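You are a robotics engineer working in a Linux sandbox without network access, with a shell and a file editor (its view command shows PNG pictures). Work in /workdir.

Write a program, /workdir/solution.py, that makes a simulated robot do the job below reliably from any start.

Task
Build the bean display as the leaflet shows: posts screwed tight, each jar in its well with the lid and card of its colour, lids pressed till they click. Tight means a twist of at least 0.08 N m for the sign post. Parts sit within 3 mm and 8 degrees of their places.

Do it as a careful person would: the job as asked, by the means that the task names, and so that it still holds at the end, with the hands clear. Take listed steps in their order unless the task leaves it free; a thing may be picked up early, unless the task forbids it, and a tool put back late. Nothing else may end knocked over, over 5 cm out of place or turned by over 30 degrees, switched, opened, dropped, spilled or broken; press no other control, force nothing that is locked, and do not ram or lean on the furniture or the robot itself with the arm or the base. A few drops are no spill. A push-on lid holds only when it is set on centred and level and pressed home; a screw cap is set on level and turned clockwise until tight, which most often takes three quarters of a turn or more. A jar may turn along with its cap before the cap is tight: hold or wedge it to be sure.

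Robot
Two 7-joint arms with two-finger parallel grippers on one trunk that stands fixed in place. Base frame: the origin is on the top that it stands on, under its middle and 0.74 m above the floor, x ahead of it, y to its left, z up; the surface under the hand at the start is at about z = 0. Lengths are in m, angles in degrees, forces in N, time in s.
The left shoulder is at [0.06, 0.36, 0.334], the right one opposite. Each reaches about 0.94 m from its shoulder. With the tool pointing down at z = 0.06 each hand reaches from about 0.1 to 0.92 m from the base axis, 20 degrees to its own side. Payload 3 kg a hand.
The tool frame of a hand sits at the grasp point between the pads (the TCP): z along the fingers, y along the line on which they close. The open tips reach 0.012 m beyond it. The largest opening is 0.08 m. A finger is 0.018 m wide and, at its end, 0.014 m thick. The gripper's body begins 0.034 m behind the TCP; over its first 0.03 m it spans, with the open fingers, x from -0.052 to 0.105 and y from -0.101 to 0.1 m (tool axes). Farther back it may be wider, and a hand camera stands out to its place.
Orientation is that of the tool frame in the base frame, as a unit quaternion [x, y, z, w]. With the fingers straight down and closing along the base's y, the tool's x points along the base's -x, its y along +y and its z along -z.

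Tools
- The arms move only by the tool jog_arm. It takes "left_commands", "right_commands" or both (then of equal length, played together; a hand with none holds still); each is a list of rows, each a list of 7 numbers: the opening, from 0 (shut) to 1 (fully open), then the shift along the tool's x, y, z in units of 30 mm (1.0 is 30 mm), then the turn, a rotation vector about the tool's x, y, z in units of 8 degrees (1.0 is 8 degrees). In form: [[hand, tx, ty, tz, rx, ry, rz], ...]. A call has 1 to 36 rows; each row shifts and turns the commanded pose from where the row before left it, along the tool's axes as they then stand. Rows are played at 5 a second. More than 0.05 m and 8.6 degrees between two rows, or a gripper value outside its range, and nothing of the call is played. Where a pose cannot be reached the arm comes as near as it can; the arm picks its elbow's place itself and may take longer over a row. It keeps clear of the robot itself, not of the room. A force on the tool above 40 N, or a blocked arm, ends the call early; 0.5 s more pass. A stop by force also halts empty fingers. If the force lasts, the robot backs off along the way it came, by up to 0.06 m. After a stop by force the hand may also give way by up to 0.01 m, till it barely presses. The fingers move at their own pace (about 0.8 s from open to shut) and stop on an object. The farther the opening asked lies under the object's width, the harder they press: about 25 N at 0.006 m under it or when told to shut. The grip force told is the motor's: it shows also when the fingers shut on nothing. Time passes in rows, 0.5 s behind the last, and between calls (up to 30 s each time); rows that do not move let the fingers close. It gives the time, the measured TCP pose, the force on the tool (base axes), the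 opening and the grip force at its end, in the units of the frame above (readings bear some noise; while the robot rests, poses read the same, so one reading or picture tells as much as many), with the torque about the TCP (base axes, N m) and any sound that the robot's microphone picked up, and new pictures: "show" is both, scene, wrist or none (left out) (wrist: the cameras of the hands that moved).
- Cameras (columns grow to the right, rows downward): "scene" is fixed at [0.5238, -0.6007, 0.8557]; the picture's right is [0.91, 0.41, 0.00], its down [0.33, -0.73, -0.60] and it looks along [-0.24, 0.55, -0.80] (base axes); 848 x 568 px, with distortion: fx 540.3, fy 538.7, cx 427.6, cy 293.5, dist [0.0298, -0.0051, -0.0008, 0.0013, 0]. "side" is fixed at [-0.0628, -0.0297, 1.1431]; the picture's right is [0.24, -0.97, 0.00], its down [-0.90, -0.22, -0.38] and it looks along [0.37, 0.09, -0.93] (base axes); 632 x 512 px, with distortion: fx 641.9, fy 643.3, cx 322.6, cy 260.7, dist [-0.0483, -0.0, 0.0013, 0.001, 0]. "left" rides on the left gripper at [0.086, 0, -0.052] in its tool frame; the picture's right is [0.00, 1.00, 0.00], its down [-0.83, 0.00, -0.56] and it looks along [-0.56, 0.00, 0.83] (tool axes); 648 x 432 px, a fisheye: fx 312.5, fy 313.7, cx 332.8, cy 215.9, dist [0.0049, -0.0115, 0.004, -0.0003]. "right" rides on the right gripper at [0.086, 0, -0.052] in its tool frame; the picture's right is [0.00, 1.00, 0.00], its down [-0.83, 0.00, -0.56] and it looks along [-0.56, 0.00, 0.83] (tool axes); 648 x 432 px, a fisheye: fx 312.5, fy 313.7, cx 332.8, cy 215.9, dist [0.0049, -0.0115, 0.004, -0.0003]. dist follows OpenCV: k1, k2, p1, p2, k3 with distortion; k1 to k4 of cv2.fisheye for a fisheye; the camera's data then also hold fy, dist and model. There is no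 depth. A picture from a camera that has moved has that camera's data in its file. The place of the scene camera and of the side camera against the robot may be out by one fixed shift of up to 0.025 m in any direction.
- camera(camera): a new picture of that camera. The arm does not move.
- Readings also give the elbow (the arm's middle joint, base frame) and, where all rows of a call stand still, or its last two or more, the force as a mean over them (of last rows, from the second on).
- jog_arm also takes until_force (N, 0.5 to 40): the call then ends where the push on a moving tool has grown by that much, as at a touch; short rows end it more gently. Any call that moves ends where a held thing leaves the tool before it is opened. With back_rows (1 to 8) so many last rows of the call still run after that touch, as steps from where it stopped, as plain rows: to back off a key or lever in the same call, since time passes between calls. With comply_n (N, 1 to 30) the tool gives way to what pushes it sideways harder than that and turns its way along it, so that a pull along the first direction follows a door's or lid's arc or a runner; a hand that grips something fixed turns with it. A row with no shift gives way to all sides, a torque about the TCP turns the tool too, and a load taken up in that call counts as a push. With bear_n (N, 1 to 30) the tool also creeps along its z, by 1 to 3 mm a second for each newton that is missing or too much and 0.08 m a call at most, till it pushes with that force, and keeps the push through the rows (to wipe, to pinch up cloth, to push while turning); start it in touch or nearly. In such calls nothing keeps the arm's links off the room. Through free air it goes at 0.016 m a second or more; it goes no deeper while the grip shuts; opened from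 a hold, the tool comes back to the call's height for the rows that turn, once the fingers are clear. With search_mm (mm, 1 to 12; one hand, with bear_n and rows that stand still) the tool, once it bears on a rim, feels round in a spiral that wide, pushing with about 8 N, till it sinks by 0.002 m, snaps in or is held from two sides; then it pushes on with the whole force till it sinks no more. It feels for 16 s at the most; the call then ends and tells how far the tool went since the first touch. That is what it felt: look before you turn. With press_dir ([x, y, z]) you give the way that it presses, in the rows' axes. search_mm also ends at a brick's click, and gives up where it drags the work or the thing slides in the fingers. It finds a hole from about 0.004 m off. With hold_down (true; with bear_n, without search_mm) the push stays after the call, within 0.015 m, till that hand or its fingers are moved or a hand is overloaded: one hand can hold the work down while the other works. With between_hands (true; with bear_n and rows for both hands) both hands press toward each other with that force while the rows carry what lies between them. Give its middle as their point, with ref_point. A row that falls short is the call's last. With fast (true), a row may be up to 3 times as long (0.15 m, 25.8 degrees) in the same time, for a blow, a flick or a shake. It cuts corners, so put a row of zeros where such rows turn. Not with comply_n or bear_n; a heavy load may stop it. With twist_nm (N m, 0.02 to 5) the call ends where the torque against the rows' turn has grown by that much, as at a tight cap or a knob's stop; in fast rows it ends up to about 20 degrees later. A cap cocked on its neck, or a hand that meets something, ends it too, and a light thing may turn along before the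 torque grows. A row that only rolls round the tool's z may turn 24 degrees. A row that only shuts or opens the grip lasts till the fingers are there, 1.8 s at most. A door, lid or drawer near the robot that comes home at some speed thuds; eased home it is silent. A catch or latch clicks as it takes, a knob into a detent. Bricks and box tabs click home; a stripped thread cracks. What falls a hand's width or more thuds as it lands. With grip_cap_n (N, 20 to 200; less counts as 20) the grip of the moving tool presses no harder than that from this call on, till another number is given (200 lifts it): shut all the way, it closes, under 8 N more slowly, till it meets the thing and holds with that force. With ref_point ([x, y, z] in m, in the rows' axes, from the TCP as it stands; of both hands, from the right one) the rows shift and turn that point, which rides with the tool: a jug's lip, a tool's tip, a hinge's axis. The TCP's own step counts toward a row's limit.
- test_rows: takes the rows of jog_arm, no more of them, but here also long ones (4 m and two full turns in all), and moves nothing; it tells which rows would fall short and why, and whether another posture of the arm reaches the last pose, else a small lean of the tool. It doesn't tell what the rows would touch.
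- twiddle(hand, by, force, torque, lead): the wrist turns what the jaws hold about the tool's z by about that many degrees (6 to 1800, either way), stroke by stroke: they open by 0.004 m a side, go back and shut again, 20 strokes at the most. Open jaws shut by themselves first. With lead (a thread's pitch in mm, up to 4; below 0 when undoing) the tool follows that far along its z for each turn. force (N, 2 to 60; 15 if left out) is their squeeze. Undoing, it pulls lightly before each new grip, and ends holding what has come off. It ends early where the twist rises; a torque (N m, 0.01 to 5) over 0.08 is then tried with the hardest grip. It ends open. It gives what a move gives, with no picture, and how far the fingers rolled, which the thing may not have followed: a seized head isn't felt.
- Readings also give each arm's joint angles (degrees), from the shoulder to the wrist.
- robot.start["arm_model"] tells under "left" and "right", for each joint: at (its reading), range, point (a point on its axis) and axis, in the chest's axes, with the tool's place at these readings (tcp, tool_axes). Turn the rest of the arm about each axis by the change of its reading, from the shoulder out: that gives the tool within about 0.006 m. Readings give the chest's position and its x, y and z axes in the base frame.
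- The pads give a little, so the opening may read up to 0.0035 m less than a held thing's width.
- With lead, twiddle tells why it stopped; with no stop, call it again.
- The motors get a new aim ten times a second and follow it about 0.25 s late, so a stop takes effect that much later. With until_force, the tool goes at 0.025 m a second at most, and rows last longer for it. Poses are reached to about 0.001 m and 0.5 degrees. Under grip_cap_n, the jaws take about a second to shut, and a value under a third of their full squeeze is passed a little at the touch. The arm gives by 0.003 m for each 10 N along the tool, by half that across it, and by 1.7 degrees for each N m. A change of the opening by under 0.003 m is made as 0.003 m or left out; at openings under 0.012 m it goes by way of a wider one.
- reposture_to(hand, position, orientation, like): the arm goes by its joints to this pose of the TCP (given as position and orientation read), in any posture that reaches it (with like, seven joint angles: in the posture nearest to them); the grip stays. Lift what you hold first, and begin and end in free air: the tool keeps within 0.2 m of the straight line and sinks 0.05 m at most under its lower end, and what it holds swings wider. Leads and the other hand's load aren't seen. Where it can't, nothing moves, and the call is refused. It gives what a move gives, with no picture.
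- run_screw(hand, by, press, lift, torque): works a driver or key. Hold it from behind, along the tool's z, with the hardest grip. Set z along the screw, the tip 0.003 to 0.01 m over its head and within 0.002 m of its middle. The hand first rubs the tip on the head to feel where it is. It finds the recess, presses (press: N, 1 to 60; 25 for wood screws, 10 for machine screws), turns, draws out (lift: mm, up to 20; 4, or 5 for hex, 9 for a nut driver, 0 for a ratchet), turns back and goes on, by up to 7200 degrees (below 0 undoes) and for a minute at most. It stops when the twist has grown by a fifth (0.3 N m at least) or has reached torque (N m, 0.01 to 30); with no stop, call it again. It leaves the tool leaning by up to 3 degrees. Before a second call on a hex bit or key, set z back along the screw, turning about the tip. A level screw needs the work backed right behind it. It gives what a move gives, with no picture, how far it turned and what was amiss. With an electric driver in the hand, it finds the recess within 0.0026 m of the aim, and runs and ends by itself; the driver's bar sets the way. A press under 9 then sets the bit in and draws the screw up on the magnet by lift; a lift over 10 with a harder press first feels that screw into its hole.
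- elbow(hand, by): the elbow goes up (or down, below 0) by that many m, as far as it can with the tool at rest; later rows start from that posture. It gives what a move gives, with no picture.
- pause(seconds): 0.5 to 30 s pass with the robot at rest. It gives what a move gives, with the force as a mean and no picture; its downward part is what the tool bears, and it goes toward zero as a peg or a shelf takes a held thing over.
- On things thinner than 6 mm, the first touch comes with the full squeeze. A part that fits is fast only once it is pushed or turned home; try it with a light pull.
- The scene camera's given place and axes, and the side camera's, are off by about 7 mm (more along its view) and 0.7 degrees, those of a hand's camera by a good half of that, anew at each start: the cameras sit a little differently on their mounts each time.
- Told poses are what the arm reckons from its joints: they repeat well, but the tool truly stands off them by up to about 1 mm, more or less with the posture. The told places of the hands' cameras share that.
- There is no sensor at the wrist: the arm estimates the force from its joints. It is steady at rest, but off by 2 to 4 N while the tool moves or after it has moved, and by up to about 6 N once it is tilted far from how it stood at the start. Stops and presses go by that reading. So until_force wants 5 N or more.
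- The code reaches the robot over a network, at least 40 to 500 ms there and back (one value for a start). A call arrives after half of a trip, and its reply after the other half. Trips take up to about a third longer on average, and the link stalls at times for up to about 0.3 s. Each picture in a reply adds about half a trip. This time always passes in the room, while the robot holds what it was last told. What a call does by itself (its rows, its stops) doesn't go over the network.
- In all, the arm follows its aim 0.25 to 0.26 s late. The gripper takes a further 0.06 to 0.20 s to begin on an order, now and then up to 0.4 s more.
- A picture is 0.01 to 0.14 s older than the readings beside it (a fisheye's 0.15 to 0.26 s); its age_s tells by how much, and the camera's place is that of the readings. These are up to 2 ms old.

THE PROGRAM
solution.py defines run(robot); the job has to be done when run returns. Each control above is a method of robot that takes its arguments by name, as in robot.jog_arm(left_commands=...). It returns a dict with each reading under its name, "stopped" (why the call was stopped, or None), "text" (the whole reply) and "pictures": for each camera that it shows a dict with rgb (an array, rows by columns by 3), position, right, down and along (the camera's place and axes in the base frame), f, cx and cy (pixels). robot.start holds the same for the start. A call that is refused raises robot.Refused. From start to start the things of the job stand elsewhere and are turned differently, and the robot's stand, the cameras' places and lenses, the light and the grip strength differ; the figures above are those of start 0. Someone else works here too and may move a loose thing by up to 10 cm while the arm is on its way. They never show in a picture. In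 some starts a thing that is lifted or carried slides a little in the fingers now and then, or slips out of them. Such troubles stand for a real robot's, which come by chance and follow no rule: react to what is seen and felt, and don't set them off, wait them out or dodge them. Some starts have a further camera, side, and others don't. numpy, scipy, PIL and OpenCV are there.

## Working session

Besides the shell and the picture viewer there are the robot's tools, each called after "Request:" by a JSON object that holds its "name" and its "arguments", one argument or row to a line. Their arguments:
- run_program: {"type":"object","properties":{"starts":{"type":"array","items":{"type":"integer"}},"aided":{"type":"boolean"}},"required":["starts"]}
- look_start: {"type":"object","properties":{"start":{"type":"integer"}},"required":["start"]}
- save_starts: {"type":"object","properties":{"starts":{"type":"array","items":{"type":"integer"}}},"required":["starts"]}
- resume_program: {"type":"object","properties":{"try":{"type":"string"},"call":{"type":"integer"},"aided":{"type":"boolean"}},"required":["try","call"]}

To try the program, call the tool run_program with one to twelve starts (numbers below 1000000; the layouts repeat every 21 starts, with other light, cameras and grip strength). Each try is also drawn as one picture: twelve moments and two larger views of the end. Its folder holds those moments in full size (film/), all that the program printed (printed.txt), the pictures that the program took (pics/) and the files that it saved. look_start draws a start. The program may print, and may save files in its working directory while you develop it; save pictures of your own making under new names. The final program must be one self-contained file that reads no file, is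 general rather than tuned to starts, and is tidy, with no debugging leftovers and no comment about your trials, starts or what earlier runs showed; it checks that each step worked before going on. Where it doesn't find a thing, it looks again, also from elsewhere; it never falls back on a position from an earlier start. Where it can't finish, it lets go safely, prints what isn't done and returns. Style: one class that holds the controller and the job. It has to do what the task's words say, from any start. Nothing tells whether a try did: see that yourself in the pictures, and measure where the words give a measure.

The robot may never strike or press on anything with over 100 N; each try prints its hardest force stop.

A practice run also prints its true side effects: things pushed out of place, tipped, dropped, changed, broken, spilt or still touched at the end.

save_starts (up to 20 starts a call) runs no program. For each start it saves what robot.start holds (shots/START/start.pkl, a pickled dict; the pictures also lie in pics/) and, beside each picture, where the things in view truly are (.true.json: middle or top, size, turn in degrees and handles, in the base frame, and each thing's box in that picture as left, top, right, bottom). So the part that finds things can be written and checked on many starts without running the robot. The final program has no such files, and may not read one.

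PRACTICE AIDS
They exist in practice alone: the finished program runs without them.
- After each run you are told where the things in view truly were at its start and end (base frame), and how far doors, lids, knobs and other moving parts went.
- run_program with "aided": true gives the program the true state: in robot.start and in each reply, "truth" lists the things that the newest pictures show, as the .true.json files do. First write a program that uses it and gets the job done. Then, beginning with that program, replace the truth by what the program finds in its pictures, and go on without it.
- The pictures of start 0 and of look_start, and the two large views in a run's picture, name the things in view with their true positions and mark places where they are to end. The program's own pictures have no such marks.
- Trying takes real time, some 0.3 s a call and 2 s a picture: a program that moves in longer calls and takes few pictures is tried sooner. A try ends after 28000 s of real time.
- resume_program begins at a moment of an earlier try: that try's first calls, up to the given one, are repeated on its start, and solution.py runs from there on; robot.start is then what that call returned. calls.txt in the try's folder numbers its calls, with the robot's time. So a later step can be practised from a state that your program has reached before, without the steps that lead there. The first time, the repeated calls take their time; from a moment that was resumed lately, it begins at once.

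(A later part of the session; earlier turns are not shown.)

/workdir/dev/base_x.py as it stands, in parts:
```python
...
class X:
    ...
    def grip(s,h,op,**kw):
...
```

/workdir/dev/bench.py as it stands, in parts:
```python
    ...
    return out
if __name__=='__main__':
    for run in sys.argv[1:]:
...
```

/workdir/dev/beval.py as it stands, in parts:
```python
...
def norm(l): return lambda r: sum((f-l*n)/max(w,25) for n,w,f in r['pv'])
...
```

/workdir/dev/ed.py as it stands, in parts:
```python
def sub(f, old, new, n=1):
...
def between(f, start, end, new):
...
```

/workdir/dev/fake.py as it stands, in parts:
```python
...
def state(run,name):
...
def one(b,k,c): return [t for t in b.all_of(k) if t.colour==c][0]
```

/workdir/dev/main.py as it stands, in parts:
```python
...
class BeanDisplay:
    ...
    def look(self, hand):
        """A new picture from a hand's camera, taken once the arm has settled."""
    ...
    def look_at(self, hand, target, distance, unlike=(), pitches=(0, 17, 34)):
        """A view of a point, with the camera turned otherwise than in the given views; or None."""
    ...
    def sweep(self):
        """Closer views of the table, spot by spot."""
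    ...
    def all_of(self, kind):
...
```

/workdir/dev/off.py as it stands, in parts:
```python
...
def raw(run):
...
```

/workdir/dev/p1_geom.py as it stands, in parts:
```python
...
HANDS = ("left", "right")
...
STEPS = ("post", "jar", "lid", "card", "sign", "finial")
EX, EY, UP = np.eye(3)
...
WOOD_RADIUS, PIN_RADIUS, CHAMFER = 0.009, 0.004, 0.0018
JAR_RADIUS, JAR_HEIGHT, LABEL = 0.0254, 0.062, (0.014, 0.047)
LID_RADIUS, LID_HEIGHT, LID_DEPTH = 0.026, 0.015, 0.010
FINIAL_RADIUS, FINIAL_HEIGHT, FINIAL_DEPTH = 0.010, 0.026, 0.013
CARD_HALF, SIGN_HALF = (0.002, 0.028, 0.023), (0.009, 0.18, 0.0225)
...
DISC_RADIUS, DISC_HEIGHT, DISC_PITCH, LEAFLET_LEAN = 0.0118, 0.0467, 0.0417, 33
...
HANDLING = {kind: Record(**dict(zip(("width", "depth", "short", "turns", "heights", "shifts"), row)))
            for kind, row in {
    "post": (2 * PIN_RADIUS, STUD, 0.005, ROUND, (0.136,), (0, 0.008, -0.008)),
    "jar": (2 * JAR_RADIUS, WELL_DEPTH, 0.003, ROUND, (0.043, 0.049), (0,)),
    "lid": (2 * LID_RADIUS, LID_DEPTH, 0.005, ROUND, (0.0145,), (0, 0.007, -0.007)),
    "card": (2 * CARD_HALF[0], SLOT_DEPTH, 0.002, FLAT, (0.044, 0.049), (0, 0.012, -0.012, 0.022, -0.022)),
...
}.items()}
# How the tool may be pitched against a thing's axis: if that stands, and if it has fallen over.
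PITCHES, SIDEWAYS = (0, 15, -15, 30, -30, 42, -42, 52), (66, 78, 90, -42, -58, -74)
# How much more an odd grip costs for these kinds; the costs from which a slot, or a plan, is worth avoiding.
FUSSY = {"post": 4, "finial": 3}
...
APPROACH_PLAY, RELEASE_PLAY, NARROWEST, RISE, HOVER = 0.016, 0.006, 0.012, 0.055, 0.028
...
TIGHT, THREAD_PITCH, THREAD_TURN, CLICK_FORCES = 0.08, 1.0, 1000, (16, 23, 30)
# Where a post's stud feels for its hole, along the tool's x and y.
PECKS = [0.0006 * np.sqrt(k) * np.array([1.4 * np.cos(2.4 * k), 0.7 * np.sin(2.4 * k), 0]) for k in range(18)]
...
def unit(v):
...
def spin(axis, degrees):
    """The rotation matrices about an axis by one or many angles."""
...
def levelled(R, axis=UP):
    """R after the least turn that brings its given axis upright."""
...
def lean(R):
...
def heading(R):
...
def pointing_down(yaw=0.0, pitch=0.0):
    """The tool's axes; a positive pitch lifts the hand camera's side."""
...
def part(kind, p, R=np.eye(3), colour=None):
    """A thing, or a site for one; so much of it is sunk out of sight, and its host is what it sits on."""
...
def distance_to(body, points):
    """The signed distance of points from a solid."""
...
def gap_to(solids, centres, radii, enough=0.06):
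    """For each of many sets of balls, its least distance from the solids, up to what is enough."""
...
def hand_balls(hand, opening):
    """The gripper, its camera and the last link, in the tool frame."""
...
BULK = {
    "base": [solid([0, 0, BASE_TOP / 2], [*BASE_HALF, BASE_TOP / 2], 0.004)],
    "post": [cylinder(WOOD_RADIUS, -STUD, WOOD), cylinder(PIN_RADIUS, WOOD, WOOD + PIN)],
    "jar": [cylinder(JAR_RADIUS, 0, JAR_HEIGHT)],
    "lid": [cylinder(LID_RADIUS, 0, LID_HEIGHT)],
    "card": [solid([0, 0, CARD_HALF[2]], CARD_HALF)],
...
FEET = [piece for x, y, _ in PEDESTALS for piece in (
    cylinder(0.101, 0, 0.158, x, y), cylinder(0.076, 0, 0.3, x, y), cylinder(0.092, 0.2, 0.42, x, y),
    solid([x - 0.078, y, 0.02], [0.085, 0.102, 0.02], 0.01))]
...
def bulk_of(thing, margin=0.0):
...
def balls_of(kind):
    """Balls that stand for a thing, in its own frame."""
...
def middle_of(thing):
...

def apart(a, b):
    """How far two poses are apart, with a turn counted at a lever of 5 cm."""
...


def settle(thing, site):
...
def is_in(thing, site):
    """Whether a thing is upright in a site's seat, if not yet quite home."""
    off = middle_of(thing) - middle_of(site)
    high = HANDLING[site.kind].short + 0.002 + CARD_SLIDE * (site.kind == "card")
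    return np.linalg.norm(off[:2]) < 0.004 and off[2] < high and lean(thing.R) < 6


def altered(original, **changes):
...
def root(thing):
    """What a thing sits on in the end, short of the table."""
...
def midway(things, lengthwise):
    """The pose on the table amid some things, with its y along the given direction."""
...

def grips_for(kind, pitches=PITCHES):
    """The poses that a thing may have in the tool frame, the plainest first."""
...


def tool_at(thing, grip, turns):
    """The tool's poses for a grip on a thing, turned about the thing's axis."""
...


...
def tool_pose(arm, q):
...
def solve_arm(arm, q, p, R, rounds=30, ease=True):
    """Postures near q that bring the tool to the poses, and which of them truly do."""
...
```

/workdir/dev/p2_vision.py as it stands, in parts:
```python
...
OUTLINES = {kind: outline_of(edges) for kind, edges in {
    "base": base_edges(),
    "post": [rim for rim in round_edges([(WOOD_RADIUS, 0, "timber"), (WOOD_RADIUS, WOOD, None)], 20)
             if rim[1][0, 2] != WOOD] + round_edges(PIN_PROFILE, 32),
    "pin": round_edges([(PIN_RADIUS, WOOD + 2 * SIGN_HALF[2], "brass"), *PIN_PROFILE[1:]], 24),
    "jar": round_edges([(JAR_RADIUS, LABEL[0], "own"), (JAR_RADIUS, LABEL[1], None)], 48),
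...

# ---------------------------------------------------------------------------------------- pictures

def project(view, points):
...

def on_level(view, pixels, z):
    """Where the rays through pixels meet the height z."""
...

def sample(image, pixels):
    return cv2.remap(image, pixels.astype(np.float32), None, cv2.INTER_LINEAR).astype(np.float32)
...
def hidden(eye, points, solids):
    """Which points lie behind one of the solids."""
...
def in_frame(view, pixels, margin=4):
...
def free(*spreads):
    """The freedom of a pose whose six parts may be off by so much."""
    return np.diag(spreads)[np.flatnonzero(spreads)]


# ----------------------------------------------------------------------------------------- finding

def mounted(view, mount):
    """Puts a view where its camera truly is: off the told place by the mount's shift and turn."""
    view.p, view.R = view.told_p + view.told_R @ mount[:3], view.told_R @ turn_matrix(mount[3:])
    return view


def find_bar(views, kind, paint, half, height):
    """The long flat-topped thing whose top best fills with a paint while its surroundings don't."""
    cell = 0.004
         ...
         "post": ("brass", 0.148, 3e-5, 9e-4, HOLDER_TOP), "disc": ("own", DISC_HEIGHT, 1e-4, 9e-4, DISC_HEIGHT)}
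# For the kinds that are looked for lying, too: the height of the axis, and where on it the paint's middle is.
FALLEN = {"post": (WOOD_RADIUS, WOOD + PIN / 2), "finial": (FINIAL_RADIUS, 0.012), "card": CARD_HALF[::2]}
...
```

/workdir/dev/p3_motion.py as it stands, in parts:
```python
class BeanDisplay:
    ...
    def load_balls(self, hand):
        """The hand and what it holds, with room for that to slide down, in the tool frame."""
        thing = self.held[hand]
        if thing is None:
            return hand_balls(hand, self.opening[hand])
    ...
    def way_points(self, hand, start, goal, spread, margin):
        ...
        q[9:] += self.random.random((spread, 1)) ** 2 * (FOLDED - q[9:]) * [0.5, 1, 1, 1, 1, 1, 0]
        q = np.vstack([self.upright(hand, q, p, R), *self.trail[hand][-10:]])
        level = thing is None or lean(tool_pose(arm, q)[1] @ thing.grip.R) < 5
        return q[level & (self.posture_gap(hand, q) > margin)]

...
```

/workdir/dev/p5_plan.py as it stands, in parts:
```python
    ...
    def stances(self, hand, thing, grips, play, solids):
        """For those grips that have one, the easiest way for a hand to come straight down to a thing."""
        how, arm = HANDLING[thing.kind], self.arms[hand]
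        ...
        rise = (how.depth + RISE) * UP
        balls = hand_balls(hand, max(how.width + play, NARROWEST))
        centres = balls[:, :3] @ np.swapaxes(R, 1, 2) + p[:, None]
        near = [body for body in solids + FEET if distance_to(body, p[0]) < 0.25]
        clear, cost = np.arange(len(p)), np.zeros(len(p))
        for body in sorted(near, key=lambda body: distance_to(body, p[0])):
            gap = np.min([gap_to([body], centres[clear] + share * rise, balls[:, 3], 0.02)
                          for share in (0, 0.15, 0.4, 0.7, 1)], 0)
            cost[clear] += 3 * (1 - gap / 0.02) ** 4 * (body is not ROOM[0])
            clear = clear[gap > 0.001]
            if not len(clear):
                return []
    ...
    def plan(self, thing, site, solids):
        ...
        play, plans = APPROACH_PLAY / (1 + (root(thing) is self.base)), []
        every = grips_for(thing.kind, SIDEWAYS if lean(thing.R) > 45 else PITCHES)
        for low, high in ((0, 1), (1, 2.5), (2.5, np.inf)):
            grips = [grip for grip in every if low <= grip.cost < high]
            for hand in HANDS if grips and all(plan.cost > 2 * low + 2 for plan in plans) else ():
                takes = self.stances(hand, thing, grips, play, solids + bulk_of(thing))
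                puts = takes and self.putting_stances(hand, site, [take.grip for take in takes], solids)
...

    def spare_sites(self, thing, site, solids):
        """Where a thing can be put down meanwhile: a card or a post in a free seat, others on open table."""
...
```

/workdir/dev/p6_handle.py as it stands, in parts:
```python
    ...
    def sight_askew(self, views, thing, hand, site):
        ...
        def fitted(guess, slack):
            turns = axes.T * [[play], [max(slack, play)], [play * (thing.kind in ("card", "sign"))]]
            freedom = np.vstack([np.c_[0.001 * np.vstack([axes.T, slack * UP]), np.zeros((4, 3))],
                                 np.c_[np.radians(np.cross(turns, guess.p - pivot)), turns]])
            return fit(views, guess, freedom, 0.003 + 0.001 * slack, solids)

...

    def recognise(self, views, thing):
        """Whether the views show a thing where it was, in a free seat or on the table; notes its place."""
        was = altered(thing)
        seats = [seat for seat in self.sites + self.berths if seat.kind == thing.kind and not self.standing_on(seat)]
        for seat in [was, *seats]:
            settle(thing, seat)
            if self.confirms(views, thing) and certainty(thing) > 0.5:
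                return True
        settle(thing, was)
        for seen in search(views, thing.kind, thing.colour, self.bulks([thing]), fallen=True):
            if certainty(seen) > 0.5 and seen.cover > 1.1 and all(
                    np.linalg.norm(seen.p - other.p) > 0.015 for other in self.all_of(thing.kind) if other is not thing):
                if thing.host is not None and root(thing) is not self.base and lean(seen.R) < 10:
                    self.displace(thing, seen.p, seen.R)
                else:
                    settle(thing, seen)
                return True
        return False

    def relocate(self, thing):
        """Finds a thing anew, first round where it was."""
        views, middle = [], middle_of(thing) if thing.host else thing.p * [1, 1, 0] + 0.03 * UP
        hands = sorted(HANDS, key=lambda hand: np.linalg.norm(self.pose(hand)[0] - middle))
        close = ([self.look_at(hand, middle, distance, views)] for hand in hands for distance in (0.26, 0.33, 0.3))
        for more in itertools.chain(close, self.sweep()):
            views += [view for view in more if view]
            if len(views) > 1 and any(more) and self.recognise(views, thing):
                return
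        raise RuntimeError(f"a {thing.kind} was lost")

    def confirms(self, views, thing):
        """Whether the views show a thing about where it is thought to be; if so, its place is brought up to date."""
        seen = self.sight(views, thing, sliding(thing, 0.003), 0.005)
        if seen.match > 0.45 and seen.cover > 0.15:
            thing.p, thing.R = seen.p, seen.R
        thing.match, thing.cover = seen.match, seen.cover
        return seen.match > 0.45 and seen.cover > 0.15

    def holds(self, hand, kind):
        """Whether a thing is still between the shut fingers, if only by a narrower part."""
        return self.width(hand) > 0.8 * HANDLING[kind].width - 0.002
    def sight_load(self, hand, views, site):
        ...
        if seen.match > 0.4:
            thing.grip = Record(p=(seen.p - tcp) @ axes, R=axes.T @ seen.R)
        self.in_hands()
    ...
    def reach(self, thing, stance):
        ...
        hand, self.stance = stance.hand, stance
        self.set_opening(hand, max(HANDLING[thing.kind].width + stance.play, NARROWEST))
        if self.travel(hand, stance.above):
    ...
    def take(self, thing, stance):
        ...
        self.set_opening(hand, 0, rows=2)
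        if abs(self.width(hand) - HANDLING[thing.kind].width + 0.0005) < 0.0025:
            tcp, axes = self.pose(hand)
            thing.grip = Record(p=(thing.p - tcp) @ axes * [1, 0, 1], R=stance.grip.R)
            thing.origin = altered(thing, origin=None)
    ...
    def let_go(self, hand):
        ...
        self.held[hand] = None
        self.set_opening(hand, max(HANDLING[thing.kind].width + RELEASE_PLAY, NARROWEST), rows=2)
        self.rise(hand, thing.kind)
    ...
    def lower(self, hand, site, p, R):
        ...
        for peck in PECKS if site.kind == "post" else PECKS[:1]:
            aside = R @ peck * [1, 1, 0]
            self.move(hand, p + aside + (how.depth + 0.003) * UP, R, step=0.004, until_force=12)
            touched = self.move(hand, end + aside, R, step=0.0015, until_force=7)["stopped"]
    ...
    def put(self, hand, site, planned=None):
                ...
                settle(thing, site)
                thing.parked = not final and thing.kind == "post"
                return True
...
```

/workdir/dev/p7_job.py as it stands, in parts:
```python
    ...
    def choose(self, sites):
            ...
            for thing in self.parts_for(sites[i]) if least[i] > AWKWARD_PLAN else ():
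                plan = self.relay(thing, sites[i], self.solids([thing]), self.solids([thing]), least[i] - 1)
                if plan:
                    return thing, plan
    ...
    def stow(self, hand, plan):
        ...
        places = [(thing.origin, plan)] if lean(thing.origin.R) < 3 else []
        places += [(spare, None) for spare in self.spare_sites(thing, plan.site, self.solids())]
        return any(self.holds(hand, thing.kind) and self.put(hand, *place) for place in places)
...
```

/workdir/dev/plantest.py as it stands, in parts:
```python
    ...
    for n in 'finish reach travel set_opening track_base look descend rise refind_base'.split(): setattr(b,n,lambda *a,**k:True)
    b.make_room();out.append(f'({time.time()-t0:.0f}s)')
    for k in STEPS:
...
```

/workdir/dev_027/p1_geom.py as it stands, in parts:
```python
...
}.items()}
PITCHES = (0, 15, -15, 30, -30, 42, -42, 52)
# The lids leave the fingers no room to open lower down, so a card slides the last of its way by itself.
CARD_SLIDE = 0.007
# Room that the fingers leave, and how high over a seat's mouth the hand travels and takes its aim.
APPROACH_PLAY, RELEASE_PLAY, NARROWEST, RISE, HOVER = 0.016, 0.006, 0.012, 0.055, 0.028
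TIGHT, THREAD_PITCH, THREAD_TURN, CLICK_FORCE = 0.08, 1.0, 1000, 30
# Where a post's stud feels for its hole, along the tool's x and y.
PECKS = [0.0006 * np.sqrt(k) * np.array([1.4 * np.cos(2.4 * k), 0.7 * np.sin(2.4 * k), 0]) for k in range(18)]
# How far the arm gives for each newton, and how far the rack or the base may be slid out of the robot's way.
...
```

```bash
cd /workdir && rm -rf dev_032 && mkdir dev_032 && cp dev/p*.py dev_032/ && cat > dev/t.py <<'E'
from ed import *
# ---- geometry
between('p1_geom.py','# How the tool may be pitched','# How much more an odd','''PITCHES = (0, 15, -15, 30, -30, 42, -42, 52)
# What has fallen over may be gripped at further pitches, at these heights and widths, or from end to
# end: by its length, with the tool so far off its axis.
SIDEWAYS = (66, 78, 90, -58, -74, 147, -128)
ACROSS = {"post": ((0.115, 2 * PIN_RADIUS), (0.075, 2 * WOOD_RADIUS), (0.045, 2 * WOOD_RADIUS), (0.02, 2 * WOOD_RADIUS)),
          "jar": ((0.028, 2 * JAR_RADIUS),), "lid": ((-0.002, 2 * LID_RADIUS),)}
ENDWISE = {"jar": (JAR_HEIGHT, (0, 0.014)), "finial": (FINIAL_HEIGHT, (0.006,)), "sign": (2 * SIGN_HALF[2], (0.0085,))}
''')
between('p1_geom.py','def grips_for','def tool_at','''def grip_at(place, R, width, cost):
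    """A grip, as the thing's pose in the tool frame, from the tool's pose in the thing's."""
    return Record(p=-R.T @ place, R=R.T, width=width, cost=cost)


def grips_for(kind, pitches=PITCHES):
    """The grips on a thing that stands, the plainest first."""
    how, grips = HANDLING[kind], []
    for height, shift, pitch in itertools.product(how.heights, how.shifts, pitches):
        R = pointing_down(90, pitch)
        lowest = 0.0025 + 0.012 * abs(R[2, 2]) + 0.009 * abs(R[2, 0])
        cost = abs(pitch) / 20 + abs(shift) / (max(how.shifts) or 1) * 0.8 + abs(height - how.heights[0]) / 0.007
        grips.append(grip_at([0, shift, max(height, lowest)], R, how.width, cost * FUSSY.get(kind, 1)))
    return sorted(grips, key=lambda grip: grip.cost)


def rescue_grips(kind):
    """The further grips on a thing that has fallen over."""
    length, offsets = ENDWISE.get(kind, (0, ()))
    grips = [altered(grip, cost=3 + grip.cost / 8) for grip in grips_for(kind, SIDEWAYS)]
    for (height, width), shift, pitch in itertools.product(ACROSS.get(kind, ()), (0.008, -0.008), (-42, *SIDEWAYS)):
        grips.append(grip_at([0, shift, height], pointing_down(90, pitch), width, 6))
    for offset, pitch in itertools.product(offsets, PITCHES):
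        grips.append(grip_at([offset, 0, length / 2], spin(EY, 90) @ pointing_down(90, pitch), length, 7))
    return grips


def batches(grips):
    """The grips in batches of like cost and width, the plainest first."""
    def likeness(grip):
        return (grip.cost >= 1) + (grip.cost >= 2.5), grip.width

    return [list(batch) for _, batch in itertools.groupby(sorted(grips, key=likeness), likeness)]


''')
sub('p1_geom.py','''        return (grip.cost >= 1) + (grip.cost >= 2.5), grip.width''','''        return grip.cost >= 1, grip.cost >= 2.5, grip.width''')
sub('p1_geom.py','''def apart(a, b):''','''def centred_at(thing, middle, R):
    """A copy of a thing, loose, with its middle at a point."""
    return altered(thing, p=middle - R @ BULK[thing.kind][-1].centre, R=R, sunk=0.0, host=None)


def laid(thing, middle, R):
    """A copy of a thing that rests on the table on one of its sides, with its middle over a point."""
    thing = centred_at(thing, middle, R)
    return altered(thing, p=thing.p - UP * min(s.centre[2] - np.abs(R[2]) @ s.half for s in bulk_of(thing)))


def is_fallen(thing):
    return lean(thing.R) > 25


def apart(a, b):''')
sub('p1_geom.py','''    """Whether a thing is upright in a site's seat, if''','''    """Whether a thing is straight in a site's seat, if''')
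sub('p1_geom.py','''and lean(thing.R) < 6''','''and lean(site.R.T @ thing.R) < 6''')
# ---- vision
between('p2_vision.py','def on_level','def sample','''def rays_through(view, pixels):
    flat = (pixels - view.centre) / view.focal
    angle = radius = np.linalg.norm(flat, axis=-1, keepdims=True)
    for _ in range(5):
        angle = radius / np.polyval(view.lens, angle ** 2)
    return np.concatenate([unit(flat) * np.sin(angle), np.cos(angle)], -1) @ view.R.T


''')
sub('p2_vision.py','''    return np.diag(spreads)[np.flatnonzero(spreads)]
''','''    return np.diag(spreads)[np.flatnonzero(spreads)]


def sliding(thing, spread):
    """The freedom of a thing on the table."""
    turns = thing.kind in ("card", "sign", "base") or thing.kind in STEPS and abs(thing.R[2, 2]) < 0.9
    return free(spread, spread, 0, 0, 0, 1000 * spread * turns)


def pivoting(thing, pivot, shifts, turns):
    """The freedom of a thing that may be shifted so, and turned so about a point."""
    return np.vstack([np.c_[shifts, 0 * shifts], np.c_[np.radians(np.cross(turns, thing.p - pivot)), turns]])
''')
between('p2_vision.py','# For the kinds that are looked for lying',None,'''# The kinds with one open end: the heights of that and of the other end, and the radius of what shows there.
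ENDS = {"jar": ((0.058, 0.003), 0.015), "lid": ((0.0, LID_HEIGHT), 0.022)}
# An open end looks rougher than this.
ROUGH = 0.105


def patches(view, kind, colour):
    """The rays to the patches of a kind's paint, and how near and how far each may be for its size."""
    paint, _, least, greatest, _ = SPOTS[kind]
    mask = view.maps[colour if paint == "own" else paint] > 127
    _, _, blobs, middles = cv2.connectedComponentsWithStats(mask.astype(np.uint8))
    ranges = view.focal[0] * np.sqrt([least, greatest] / blobs[1:, [cv2.CC_STAT_AREA]])
    return [(ray, near, min(far, 0.62)) for ray, (near, far) in zip(rays_through(view, middles[1:]), ranges) if near < 0.62]


def spot(view, kind, colour, solids):
    """All that may be a standing thing of this kind and colour in one view."""
    _, height, _, _, floor = SPOTS[kind]
    found = []
    for ray, near, far in patches(view, kind, colour):
        away = (height - view.p[2]) / min(ray[2], -0.05)
        p = view.p + away * ray
        if near < away < far and -0.06 < p[0] < 0.7:
            p = np.r_[p[:2] + (kind == "jar") * 0.7 * JAR_RADIUS * unit(ray[:2]), floor]
            guess = part(kind, p, spin(EY, LEAFLET_LEAN - 90) if kind == "disc" else np.eye(3), colour)
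            found.append(fit([view], guess, sliding(guess, 0.015), 0.014, solids))
    return [thing for thing in found if thing.match > 0.45 and thing.cover > 0.4]


def nearest_views(views, point, count):
    views = sorted(views, key=lambda view: np.linalg.norm(view.p - point) + 1 - in_frame(view, project(view, point)))
    return [view for view in views[:count] if np.linalg.norm(view.p - point) < 0.6] or views[:1]


def search(views, kind, colour, solids):
    """The places where the views agree that a thing of this kind and colour stands, the surest first."""
    if kind == "sign":
        rough = find_bar(views, "sign", "dark", SIGN_HALF[:2], 2 * SIGN_HALF[2])
        spotted = [altered(rough, p=rough.p + shift * rough.R[:, 0]) for shift in (0, 0.009, -0.009, 0.018, -0.018)]
    else:
        spotted = [thing for view in views for thing in spot(view, kind, colour, solids)]
    tried, found = [], []
    for thing in sorted(spotted, key=certainty, reverse=True):
        if all(np.linalg.norm(thing.p - other.p) > 0.005 for other in tried + found) and len(found) < 8:
            tried.append(thing)
            found.append(fit(nearest_views(views, thing.p, 12), thing, sliding(thing, 0.005), 0.005, solids))
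    found.sort(key=certainty, reverse=True)
    return [t for i, t in enumerate(found) if all(np.linalg.norm(t.p - other.p) > 0.018 for other in found[:i])]


def crossings(views, thing, known):
    """The points, clear of the known solids, where most rays to patches of a thing's paint meet."""
    rays = [(view.p, *patch) for view in views for patch in patches(view, thing.kind, thing.colour)]
    points = np.zeros((0, 3))
    for (eye, ray, near, far), (eye_b, ray_b, near_b, far_b) in itertools.combinations(rays, 2):
        if ray @ ray_b < 0.97:
            along, along_b, miss = np.linalg.solve(np.c_[ray, -ray_b, unit(np.cross(ray, ray_b))], eye_b - eye)
            point = (eye + along * ray + eye_b + along_b * ray_b) / 2
            if near < along < far and near_b < along_b < far_b and abs(miss) < 0.012 and -0.008 < point[2] < 0.2:
                points = np.vstack([points, point])
    points, chosen = points[gap_to(known, points[:, None], np.zeros(1)) > 0.003], []
    while len(points) and len(chosen) < 3:
        together = np.linalg.norm(points[:, None] - points, axis=-1) < 0.02
        cluster = together[together.sum(1).argmax()]
        chosen.append(np.median(points[cluster], 0))
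        points = points[~cluster]
    return chosen


def attitudes(kind):
    """The ways in which a thing may lie, some 20 degrees apart; of two that look alike, only one."""
    tips = range(0, 181 if kind in ("post", "finial") else 91, 18)
    return [spin(UP, turn) @ spin(EY, tip) @ spin(UP, roll) for tip in tips
            for turn in np.linspace(0, 360, 1 + round(17 * np.sin(np.radians(tip))), endpoint=False)
            for roll in range(0, 180, 30 if kind == "card" else 180)]


def search_fallen(views, thing, solids, known):
    """The poses, in any attitude, that the views agree on for a thing."""
    def tumbled(near, guess, error):
        freedom = pivoting(guess, middle_of(guess), error * np.eye(3), 1000 * error * np.eye(3))
        return fit(near, guess, freedom, error, solids)

    if thing.kind == "sign":
        rough = find_bar(views, "sign", "dark", SIGN_HALF[:0:-1], 2 * SIGN_HALF[0])
        points = [rough.p + SIGN_HALF[0] * UP + shift * rough.R[:, 0] for shift in (0, 0.01, -0.01)]
        turns = [rough.R @ spin(EY, tip) for tip in (70, 90, 110)]
    else:
        points, turns = crossings(views, thing, known), attitudes(thing.kind)
    for point in points:
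        near = nearest_views(views, point, 6)
        guesses = [guess for guess in (centred_at(thing, np.maximum(point, [-1, -1, 0.002]), R) for R in turns)
                   if (OUTLINES[thing.kind].point @ guess.R[2]).min() + guess.p[2] > -0.016]
        coarse = sorted((tumbled(near[:3], guess, 0.013) for guess in guesses), key=support)
        seen = max((tumbled(near, guess, 0.006) for guess in coarse[-6:]), key=support)
        if thing.kind not in ("card", "sign"):
            seen.R = spin(UP, heading(seen.R[:, ::-1])) @ spin(EY, lean(seen.R))
        upward = max(np.vstack([np.eye(3), -np.eye(3)]), key=seen.R[2].dot)
        flat = laid(seen, middle_of(seen), levelled(seen.R, upward))
        flat = fit(near, flat, sliding(flat, 0.003), 0.003, solids)
        yield flat if flat.match > seen.match - 0.1 else seen


def openness(views, thing, solids):
    """How much the views speak for a thing's open end being where its pose has it; zero if no end shows."""
    (heights, radius), vote = ENDS[thing.kind], 0.0
    spokes = np.linspace(0.1, 1, 12)[:, None, None] * radius * (spin(UP, range(0, 360, 20)) @ EX)
    for view, (sign, height) in itertools.product(views, zip((1, -1), heights)):
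        centre = thing.p + height * thing.R[:, 2]
        points, toward = centre + spokes @ thing.R.T, view.p - centre
        pixels = project(view, points)
        if (unit(centre - middle_of(thing)) @ unit(toward) > 0.35 and np.linalg.norm(toward) < 0.4
                and in_frame(view, pixels).all() and not hidden(view.p, points[-1], view.solids + solids).any()):
            light = sample(view.rgb, pixels).sum(2) + 15
            vote += sign * np.log(0.01 + np.median(np.abs(np.diff(light, 2, axis=0)).max(0)) / light.mean() / ROUGH)
    return vote


def right_way_up(views, seen, was, solids):
    """A fitted pose, turned over if its outline was taken end for end; None while that cannot be told.

    A sign topples away from where it was, and a card that leans has its top up.
    """
    if seen.kind in ENDS:
        vote = openness(views, seen, solids)
    elif seen.kind == "sign" and is_fallen(seen):
        vote = seen.R[:2, 2] @ (middle_of(seen) - was.p)[:2] + 1e-9
    else:
        vote = seen.R[2, 2] + 1e-9 if seen.kind == "card" else 1
    return seen if vote > 0 else centred_at(seen, middle_of(seen), seen.R @ spin(EY, 180)) if vote else None
''')
# ---- motion
sub('p3_motion.py','''        q = np.vstack([self.upright(hand, q, p, R), *self.trail[hand][-10:]])
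        level = thing is None or lean(tool_pose(arm, q)[1] @ thing.grip.R) < 5
''','''        loose = thing is None or lean(R[:6] @ thing.grip.R).max() > 25
        q = np.vstack([solve_arm(arm, q, p, R, 15)[0] if loose else self.upright(hand, q, p, R), *self.trail[hand][-10:]])
        level = loose or lean(tool_pose(arm, q)[1] @ thing.grip.R) < 5
''')
sub('p3_motion.py','''        thing = self.held[hand]
        return solve_arm(self.arms[hand], q, p, R if thing is None else levelled(R, thing.grip.R[:, 2]), 15)[0]''','''        return solve_arm(self.arms[hand], q, p, levelled(R, self.held[hand].grip.R[:, 2]), 15)[0]''')
# ---- planning
sub('p5_plan.py','''        balls = hand_balls(hand, max(how.width + play, NARROWEST))
        centres = balls[:, :3] @ np.swapaxes(R, 1, 2) + p[:, None]
        near = [body for body in solids + FEET if distance_to(body, p[0]) < 0.25]
        clear, cost = np.arange(len(p)), np.zeros(len(p))
''','''        balls = hand_balls(hand, max(grips[0].width + play, NARROWEST))
        clear, cost = np.flatnonzero((R[:, 2] @ balls[:, :3].T - balls[:, 3]).min(1) + p[:, 2] > 0), np.zeros(len(p))
        centres = balls[:, :3] @ np.swapaxes(R[clear], 1, 2) + p[clear, None]
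        near = [body for body in solids + FEET if distance_to(body, p[0]) < 0.25]
''')
sub('p5_plan.py','''gap_to([body], centres[clear] + share''','''gap_to([body], centres + share''')
sub('p5_plan.py','''            clear = clear[gap > 0.001]
''','''            clear, centres = clear[gap > 0.001], centres[gap > 0.001]
''')
sub('p5_plan.py','''        """For those grips that have one, the easiest way''','''        """For those of some equally wide grips that have one, the easiest way''')
sub('p5_plan.py','''        every = grips_for(thing.kind, SIDEWAYS if lean(thing.R) > 45 else PITCHES)
        for low, high in ((0, 1), (1, 2.5), (2.5, np.inf)):
            grips = [grip for grip in every if low <= grip.cost < high]
            for hand in HANDS if grips and all(plan.cost > 2 * low + 2 for plan in plans) else ():
''','''        for grips in batches(grips_for(thing.kind) + (rescue_grips(thing.kind) if is_fallen(thing) else [])):
            for hand in HANDS if all(plan.cost > 2 * min(grips[0].cost, 2.5) + 2 for plan in plans) else ():
''')
between('p5_plan.py','    def spare_sites',None,'''    def open_spots(self, thing, R, solids, count):
        """The roomiest sites on the table for a thing that is turned so."""
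        spots = np.mgrid[0.12:0.56:0.02, -0.48:0.49:0.02, :1].reshape(3, -1).T + self.base.p * EY
        balls, pattern = balls_of(thing.kind), laid(thing, np.zeros(3), R)
        room = gap_to(solids[1:] + FEET, spots[:, None] + pattern.p + balls[:, :3] @ R.T, balls[:, 3], 0.09)
        chosen = []
        for i in np.argsort(0.1 * np.linalg.norm(spots - [0.38, self.base.p[1], 0], axis=1) - room):
            if room[i] > 0.015 and len(chosen) < count and all(np.linalg.norm(spots[i] - p) > 0.1 for p in chosen):
                chosen.append(spots[i])
        return [part(thing.kind, p + pattern.p, R, thing.colour) for p in chosen]

    def spare_sites(self, thing, site, solids, lying=False):
        """Where a thing can be put down meanwhile: a card or a post in a free seat, others on open table.

        The sites on which it would lie, if it may, come last.
        """
        if thing.kind in ("card", "post"):
            spares = [altered(other) for other in self.sites + self.berths
                      if other.kind == thing.kind and other is not site and not self.standing_on(other)]
        else:
            spares = self.open_spots(thing, midway([thing], thing.R[:, 1])[1], solids, 5)
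        for turn in (0, 180, 90, 270, 45, 225, 135, 315) if lying and thing.kind != "card" else ():
            spares += self.open_spots(thing, spin(UP, turn) @ spin(EY, 90), solids, 2)
        return spares

    def relay(self, thing, site, solids, later, limit=np.inf, lying=False):
        """A plan that takes a thing to a spare site from which, among the later solids, it can go on."""
        for spare in self.spare_sites(thing, site, solids + later[1:], lying):
            plan = self.plan(thing, spare, solids)
            onward = plan and plan.cost < limit and (
                self.plan(spare, site, later) or is_fallen(spare) and self.relay(spare, site, later, later))
            if onward and onward.cost < limit:
                return plan
        return None
''')
# ---- handling
sub('p6_handle.py','''            turns = axes.T * [[play], [max(slack, play)], [play * (thing.kind in ("card", "sign"))]]
            freedom = np.vstack([np.c_[0.001 * np.vstack([axes.T, slack * UP]), np.zeros((4, 3))],
                                 np.c_[np.radians(np.cross(turns, guess.p - pivot)), turns]])
''','''            freedom = pivoting(guess, pivot, 0.001 * np.vstack([axes.T, slack * UP]),
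                               axes.T * [[play], [max(slack, play)], [play]])
''')
between('p6_handle.py','    def recognise','    def confirms','''    def recognise(self, views, thing):
        """Whether the views show a thing where it was, in a free seat or anywhere else; notes its pose."""
        was, solids = altered(thing), self.bulks([thing])
        seats = [seat for seat in self.sites + self.berths if seat.kind == thing.kind and not self.standing_on(seat)]
        for seat in [was, *seats]:
            settle(thing, seat)
            if self.confirms(views, thing) and certainty(thing) > 0.5:
                return True
        settle(thing, was)
        known = self.bulks([thing, self.base, *self.all_of("holder"), *self.all_of("rack")])

        def surest(poses):
            return max((seen for seen in poses if certainty(seen) > 0.5 and seen.cover > 1.2 and all(
                distance_to(body, middle_of(seen)) > 0 for body in known)), key=certainty, default=None)

        seen = surest(search(views, thing.kind, thing.colour, solids))
        if not seen or seen.match < 0.75:
            fallen = len(views) > 2 and surest(search_fallen(views, thing, solids, known))
            seen = fallen if not seen or len(views) < 3 or fallen and fallen.match > seen.match + 0.1 else seen
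        seen = seen and right_way_up(views, seen, was, solids)
        if seen and thing.host is not None and root(thing) is not self.base and lean(seen.R) < 1:
            self.displace(thing, seen.p, seen.R)
        elif seen:
            settle(thing, seen)
        return bool(seen)

    def relocate(self, thing):
        """Finds a thing anew, first round where it was, and then whatever it may have knocked aside."""
        middle = middle_of(thing) if thing.host else thing.p * [1, 1, 0] + 0.03 * UP
        hands = sorted(HANDS, key=lambda hand: np.linalg.norm(self.pose(hand)[0] - middle))
        for distances in ((0.26, 0.33, 0.3), (0.36, 0.22, 0.28)):
            views = []
            close = ([self.look_at(hand, middle, distance, views)] for hand in hands for distance in distances)
            for more in itertools.chain(close, self.sweep()):
                views += [view for view in more if view]
                if len(views) > 1 and any(more) and self.recognise(views[-8:], thing):
                    return self.review(views[-8:], thing)
        raise RuntimeError(f"a {thing.kind} was lost")

    def review(self, views, found):
        """Looks for the other loose parts where the views show that they no longer stand."""
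        for thing in self.things:
            if thing.kind in STEPS and thing is not found and root(thing) is not self.base:
                seen = self.sight(views, thing, sliding(thing, 0.002), 0.003)
                if seen.match < 0.4 and seen.cover > 1.2:
                    self.recognise(views, thing)

''')
sub('p6_handle.py','''thing.grip = Record(p=(seen.p - tcp) @ axes, R=axes.T @ seen.R)''','''thing.grip = altered(before, p=(seen.p - tcp) @ axes, R=axes.T @ seen.R)''')
sub('p6_handle.py','''max(HANDLING[thing.kind].width + stance.play, NARROWEST)''','''max(stance.grip.width + stance.play, NARROWEST)''')
sub('p6_handle.py','''abs(self.width(hand) - HANDLING[thing.kind].width + 0.0005)''','''abs(self.width(hand) - stance.grip.width + 0.0005)''')
sub('p6_handle.py','''thing.grip = Record(p=(thing.p - tcp) @ axes * [1, 0, 1], R=stance.grip.R)''','''thing.grip = altered(stance.grip, p=np.where(EY, stance.grip.p, (thing.p - tcp) @ axes))''')
sub('p6_handle.py','''max(HANDLING[thing.kind].width + RELEASE_PLAY, NARROWEST)''','''max(thing.grip.width + RELEASE_PLAY, NARROWEST)''')
sub('p6_handle.py','''            aside = R @ peck * [1, 1, 0]
''','''            aside = midway([site], R[:, 1])[1] @ peck
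''')
sub('p1_geom.py',"feels for its hole, along the tool's x and y.","feels for its hole, along and across the pads.")
sub('p6_handle.py','''thing.parked = not final and thing.kind == "post"''','''thing.parked = not final and thing.kind == "post" and site.host is not None''')
sub('p7_job.py','''                plan = self.relay(thing, sites[i], self.solids([thing]), self.solids([thing]), least[i] - 1)
''','''                solids = self.solids([thing])
                plan = self.relay(thing, sites[i], solids, solids, least[i] - 1, is_fallen(thing) and not plans[i])
''')
sub('p7_job.py','''self.spare_sites(thing, plan.site, self.solids())]''','''self.spare_sites(thing, plan.site, self.solids(), is_fallen(thing.origin))]''')
E
cd dev && python3 t.py && cd .. && dev/build.sh dev/e_all.py && cat > dev/rtest.py <<'E'
"""rtest.py RUN first_shot kind colour: replays recognise on the logged views"""
from fake import *
HALF={'post':.072,'jar':.031,'lid':.0075,'card':.023,'sign':.0225,'finial':.013}
def setup(run):
    D=raw(run);S=D['shots'];b=state(run,'survey');b.mount=D['mount'];b.grey=D['grey']
    def view(i):
        s=S[i];b.readings=s['read'];pic={**s['pic'],'rgb':cv2.imdecode(s['pic']['rgb'],1)}
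        b.things=pickle.loads(s['things']);b.base=b.things[0];b.held={h:None for h in HANDS}
        b.stand=lambda *a,**k:{'pictures':{s['cam']:pic}}
        v=b.look(s['cam']);v.truth=s['truth'];return v
    return b,view
def report(t,V):
    c=t.p+t.R[:,2]*HALF[t.kind];T=[u for v in V[-2:] for u in v.truth if u['name'].split()[-1]==t.kind]
    u=min(T,key=lambda u:np.linalg.norm(u['centre']-c),default=None)
    return f"{t.kind} c{(c*1000).round()} lean {lean(t.R):.0f} axis {t.R[:,2]}"+(f" TRUE d{((u['centre']-c)*1000).round(1)} tilt {u['tilt']}" if u else '')
def replay(run,first,kind,colour=None,n=6,idx=None,plan=True):
    b,view=setup(run);V=[]
    for i in range(first,first+n):
        V.append(view(i))
        if len(V)<2: continue
        C=[t for t in b.all_of(kind) if t.colour==colour];t=C[idx] if idx is not None else max(C,key=lambda t:(t.host is None)*t.p[2]);b.lay_out()
        t0=time.time();ok=b.recognise(V[-8:],t);print(run,len(V),ok,f'{time.time()-t0:.0f}s',report(t,V) if ok else '',flush=True)
        if ok:
            old=[(u,u.p) for u in b.things];t0=time.time();b.review(V,t);print('  review',f'{time.time()-t0:.0f}s',[report(u,V) for u,p in old if u.p is not p])
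            return b,t,V
def showplan(b,t):
    for k in range(4):
        site=[s for s in b.sites if (s.kind,s.colour)==(t.kind,t.colour) and not b.standing_on(s)][0];t0=time.time();S=b.solids([t])
        pl=b.plan(t,site,S) or b.relay(t,site,S,S,lying=is_fallen(t))
        if not pl: print('  NO PLAN',f'{time.time()-t0:.0f}s');return
        R=pl.grip.R.T;print('  plan',pl.hand,f'pitch {np.degrees(np.arctan2(R[2,0],-R[2,2])):.0f} w{pl.grip.width} at',(-R@pl.grip.p*1000).round(),f'cost {pl.cost:.1f} ->',(pl.site.p*1000).round(),f'lean {lean(pl.site.R):.0f} {time.time()-t0:.0f}s',flush=True)
        if pl.site is site: return
        settle(t,pl.site)
if __name__=='__main__':
    r=replay(sys.argv[1],int(sys.argv[2]),*sys.argv[3:])
    if r:
        for t in r[0].things:
            if t is r[1] or t.kind in STEPS and is_fallen(t): showplan(r[0],t)
E
cd dev; export OMP_NUM_THREADS=1; grep -A1 "RELOCATE" ../runs/029_start{0,13}/log.txt | cut -c1-80; python3 rtest.py 032_start54 22 post & python3 rtest.py 032_start56 68 jar blue; wait
```

```text
../runs/029_start0/log.txt:   RELOCATE post
../runs/029_start0/log.txt-      #21 confirms post m0.00 c0.83 d[-0.2 -0.4  0. ]
--
../runs/029_start0/log.txt:   RELOCATE post
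../runs/029_start0/log.txt-      #24 confirms post m0.45 c0.62 d[ 0.7 -0.2  0. ]
--
../runs/029_start13/log.txt:   RELOCATE post
../runs/029_start13/log.txt-      #21 confirms post m0.45 c0.60 d[-1.1  0.4  0. 
--
../runs/029_start13/log.txt:   RELOCATE post
../runs/029_start13/log.txt-      #24 confirms post m0.51 c0.53 d[0.1 0.8 0. ] r
--
../runs/029_start13/log.txt:   RELOCATE finial
../runs/029_start13/log.txt-      #48 confirms finial m0.00 c2.00 d[0. 0. 0.] r[
--
../runs/029_start13/log.txt:   RELOCATE finial
../runs/029_start13/log.txt-      #51 confirms finial m0.00 c0.00 d[0. 0. 0.] r[
032_start54 2 False 0s 
032_start56 2 False 0s 
032_start56 3 False 3s 
032_start56 4 True 6s jar c[334.  66.  25.] lean 90 axis [ 0.71 -0.71  0.  ] TRUE d[ 0.2 -0.8  0.6] tilt 90
032_start54 3 True 32s post c[303. 159.  91.] lean 15 axis [-0.24  0.13  0.96] TRUE d[-0.9 -0.7 -1.8] tilt 16
  review 0s []
  plan right pitch 0 w0.008 at [  0.   0. 136.] cost 1.1 -> [304.  13.  28.] lean 0 0s
  review 4s ['sign c[401. -94.   9.] lean 90 axis [ 1.    0.04 -0.  ] TRUE d[-1.2  0.9 -0. ] tilt 90']
  NO PLAN 20s
  plan left pitch 3 w0.062 at [14. -0. 31.] cost 8.8 -> [189. 147.  25.] lean 90 5s
  plan left pitch -42 w0.0508 at [ 0.  0. 49.] cost 5.4 -> [ 273. -194.   14.] lean 0 1s
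```

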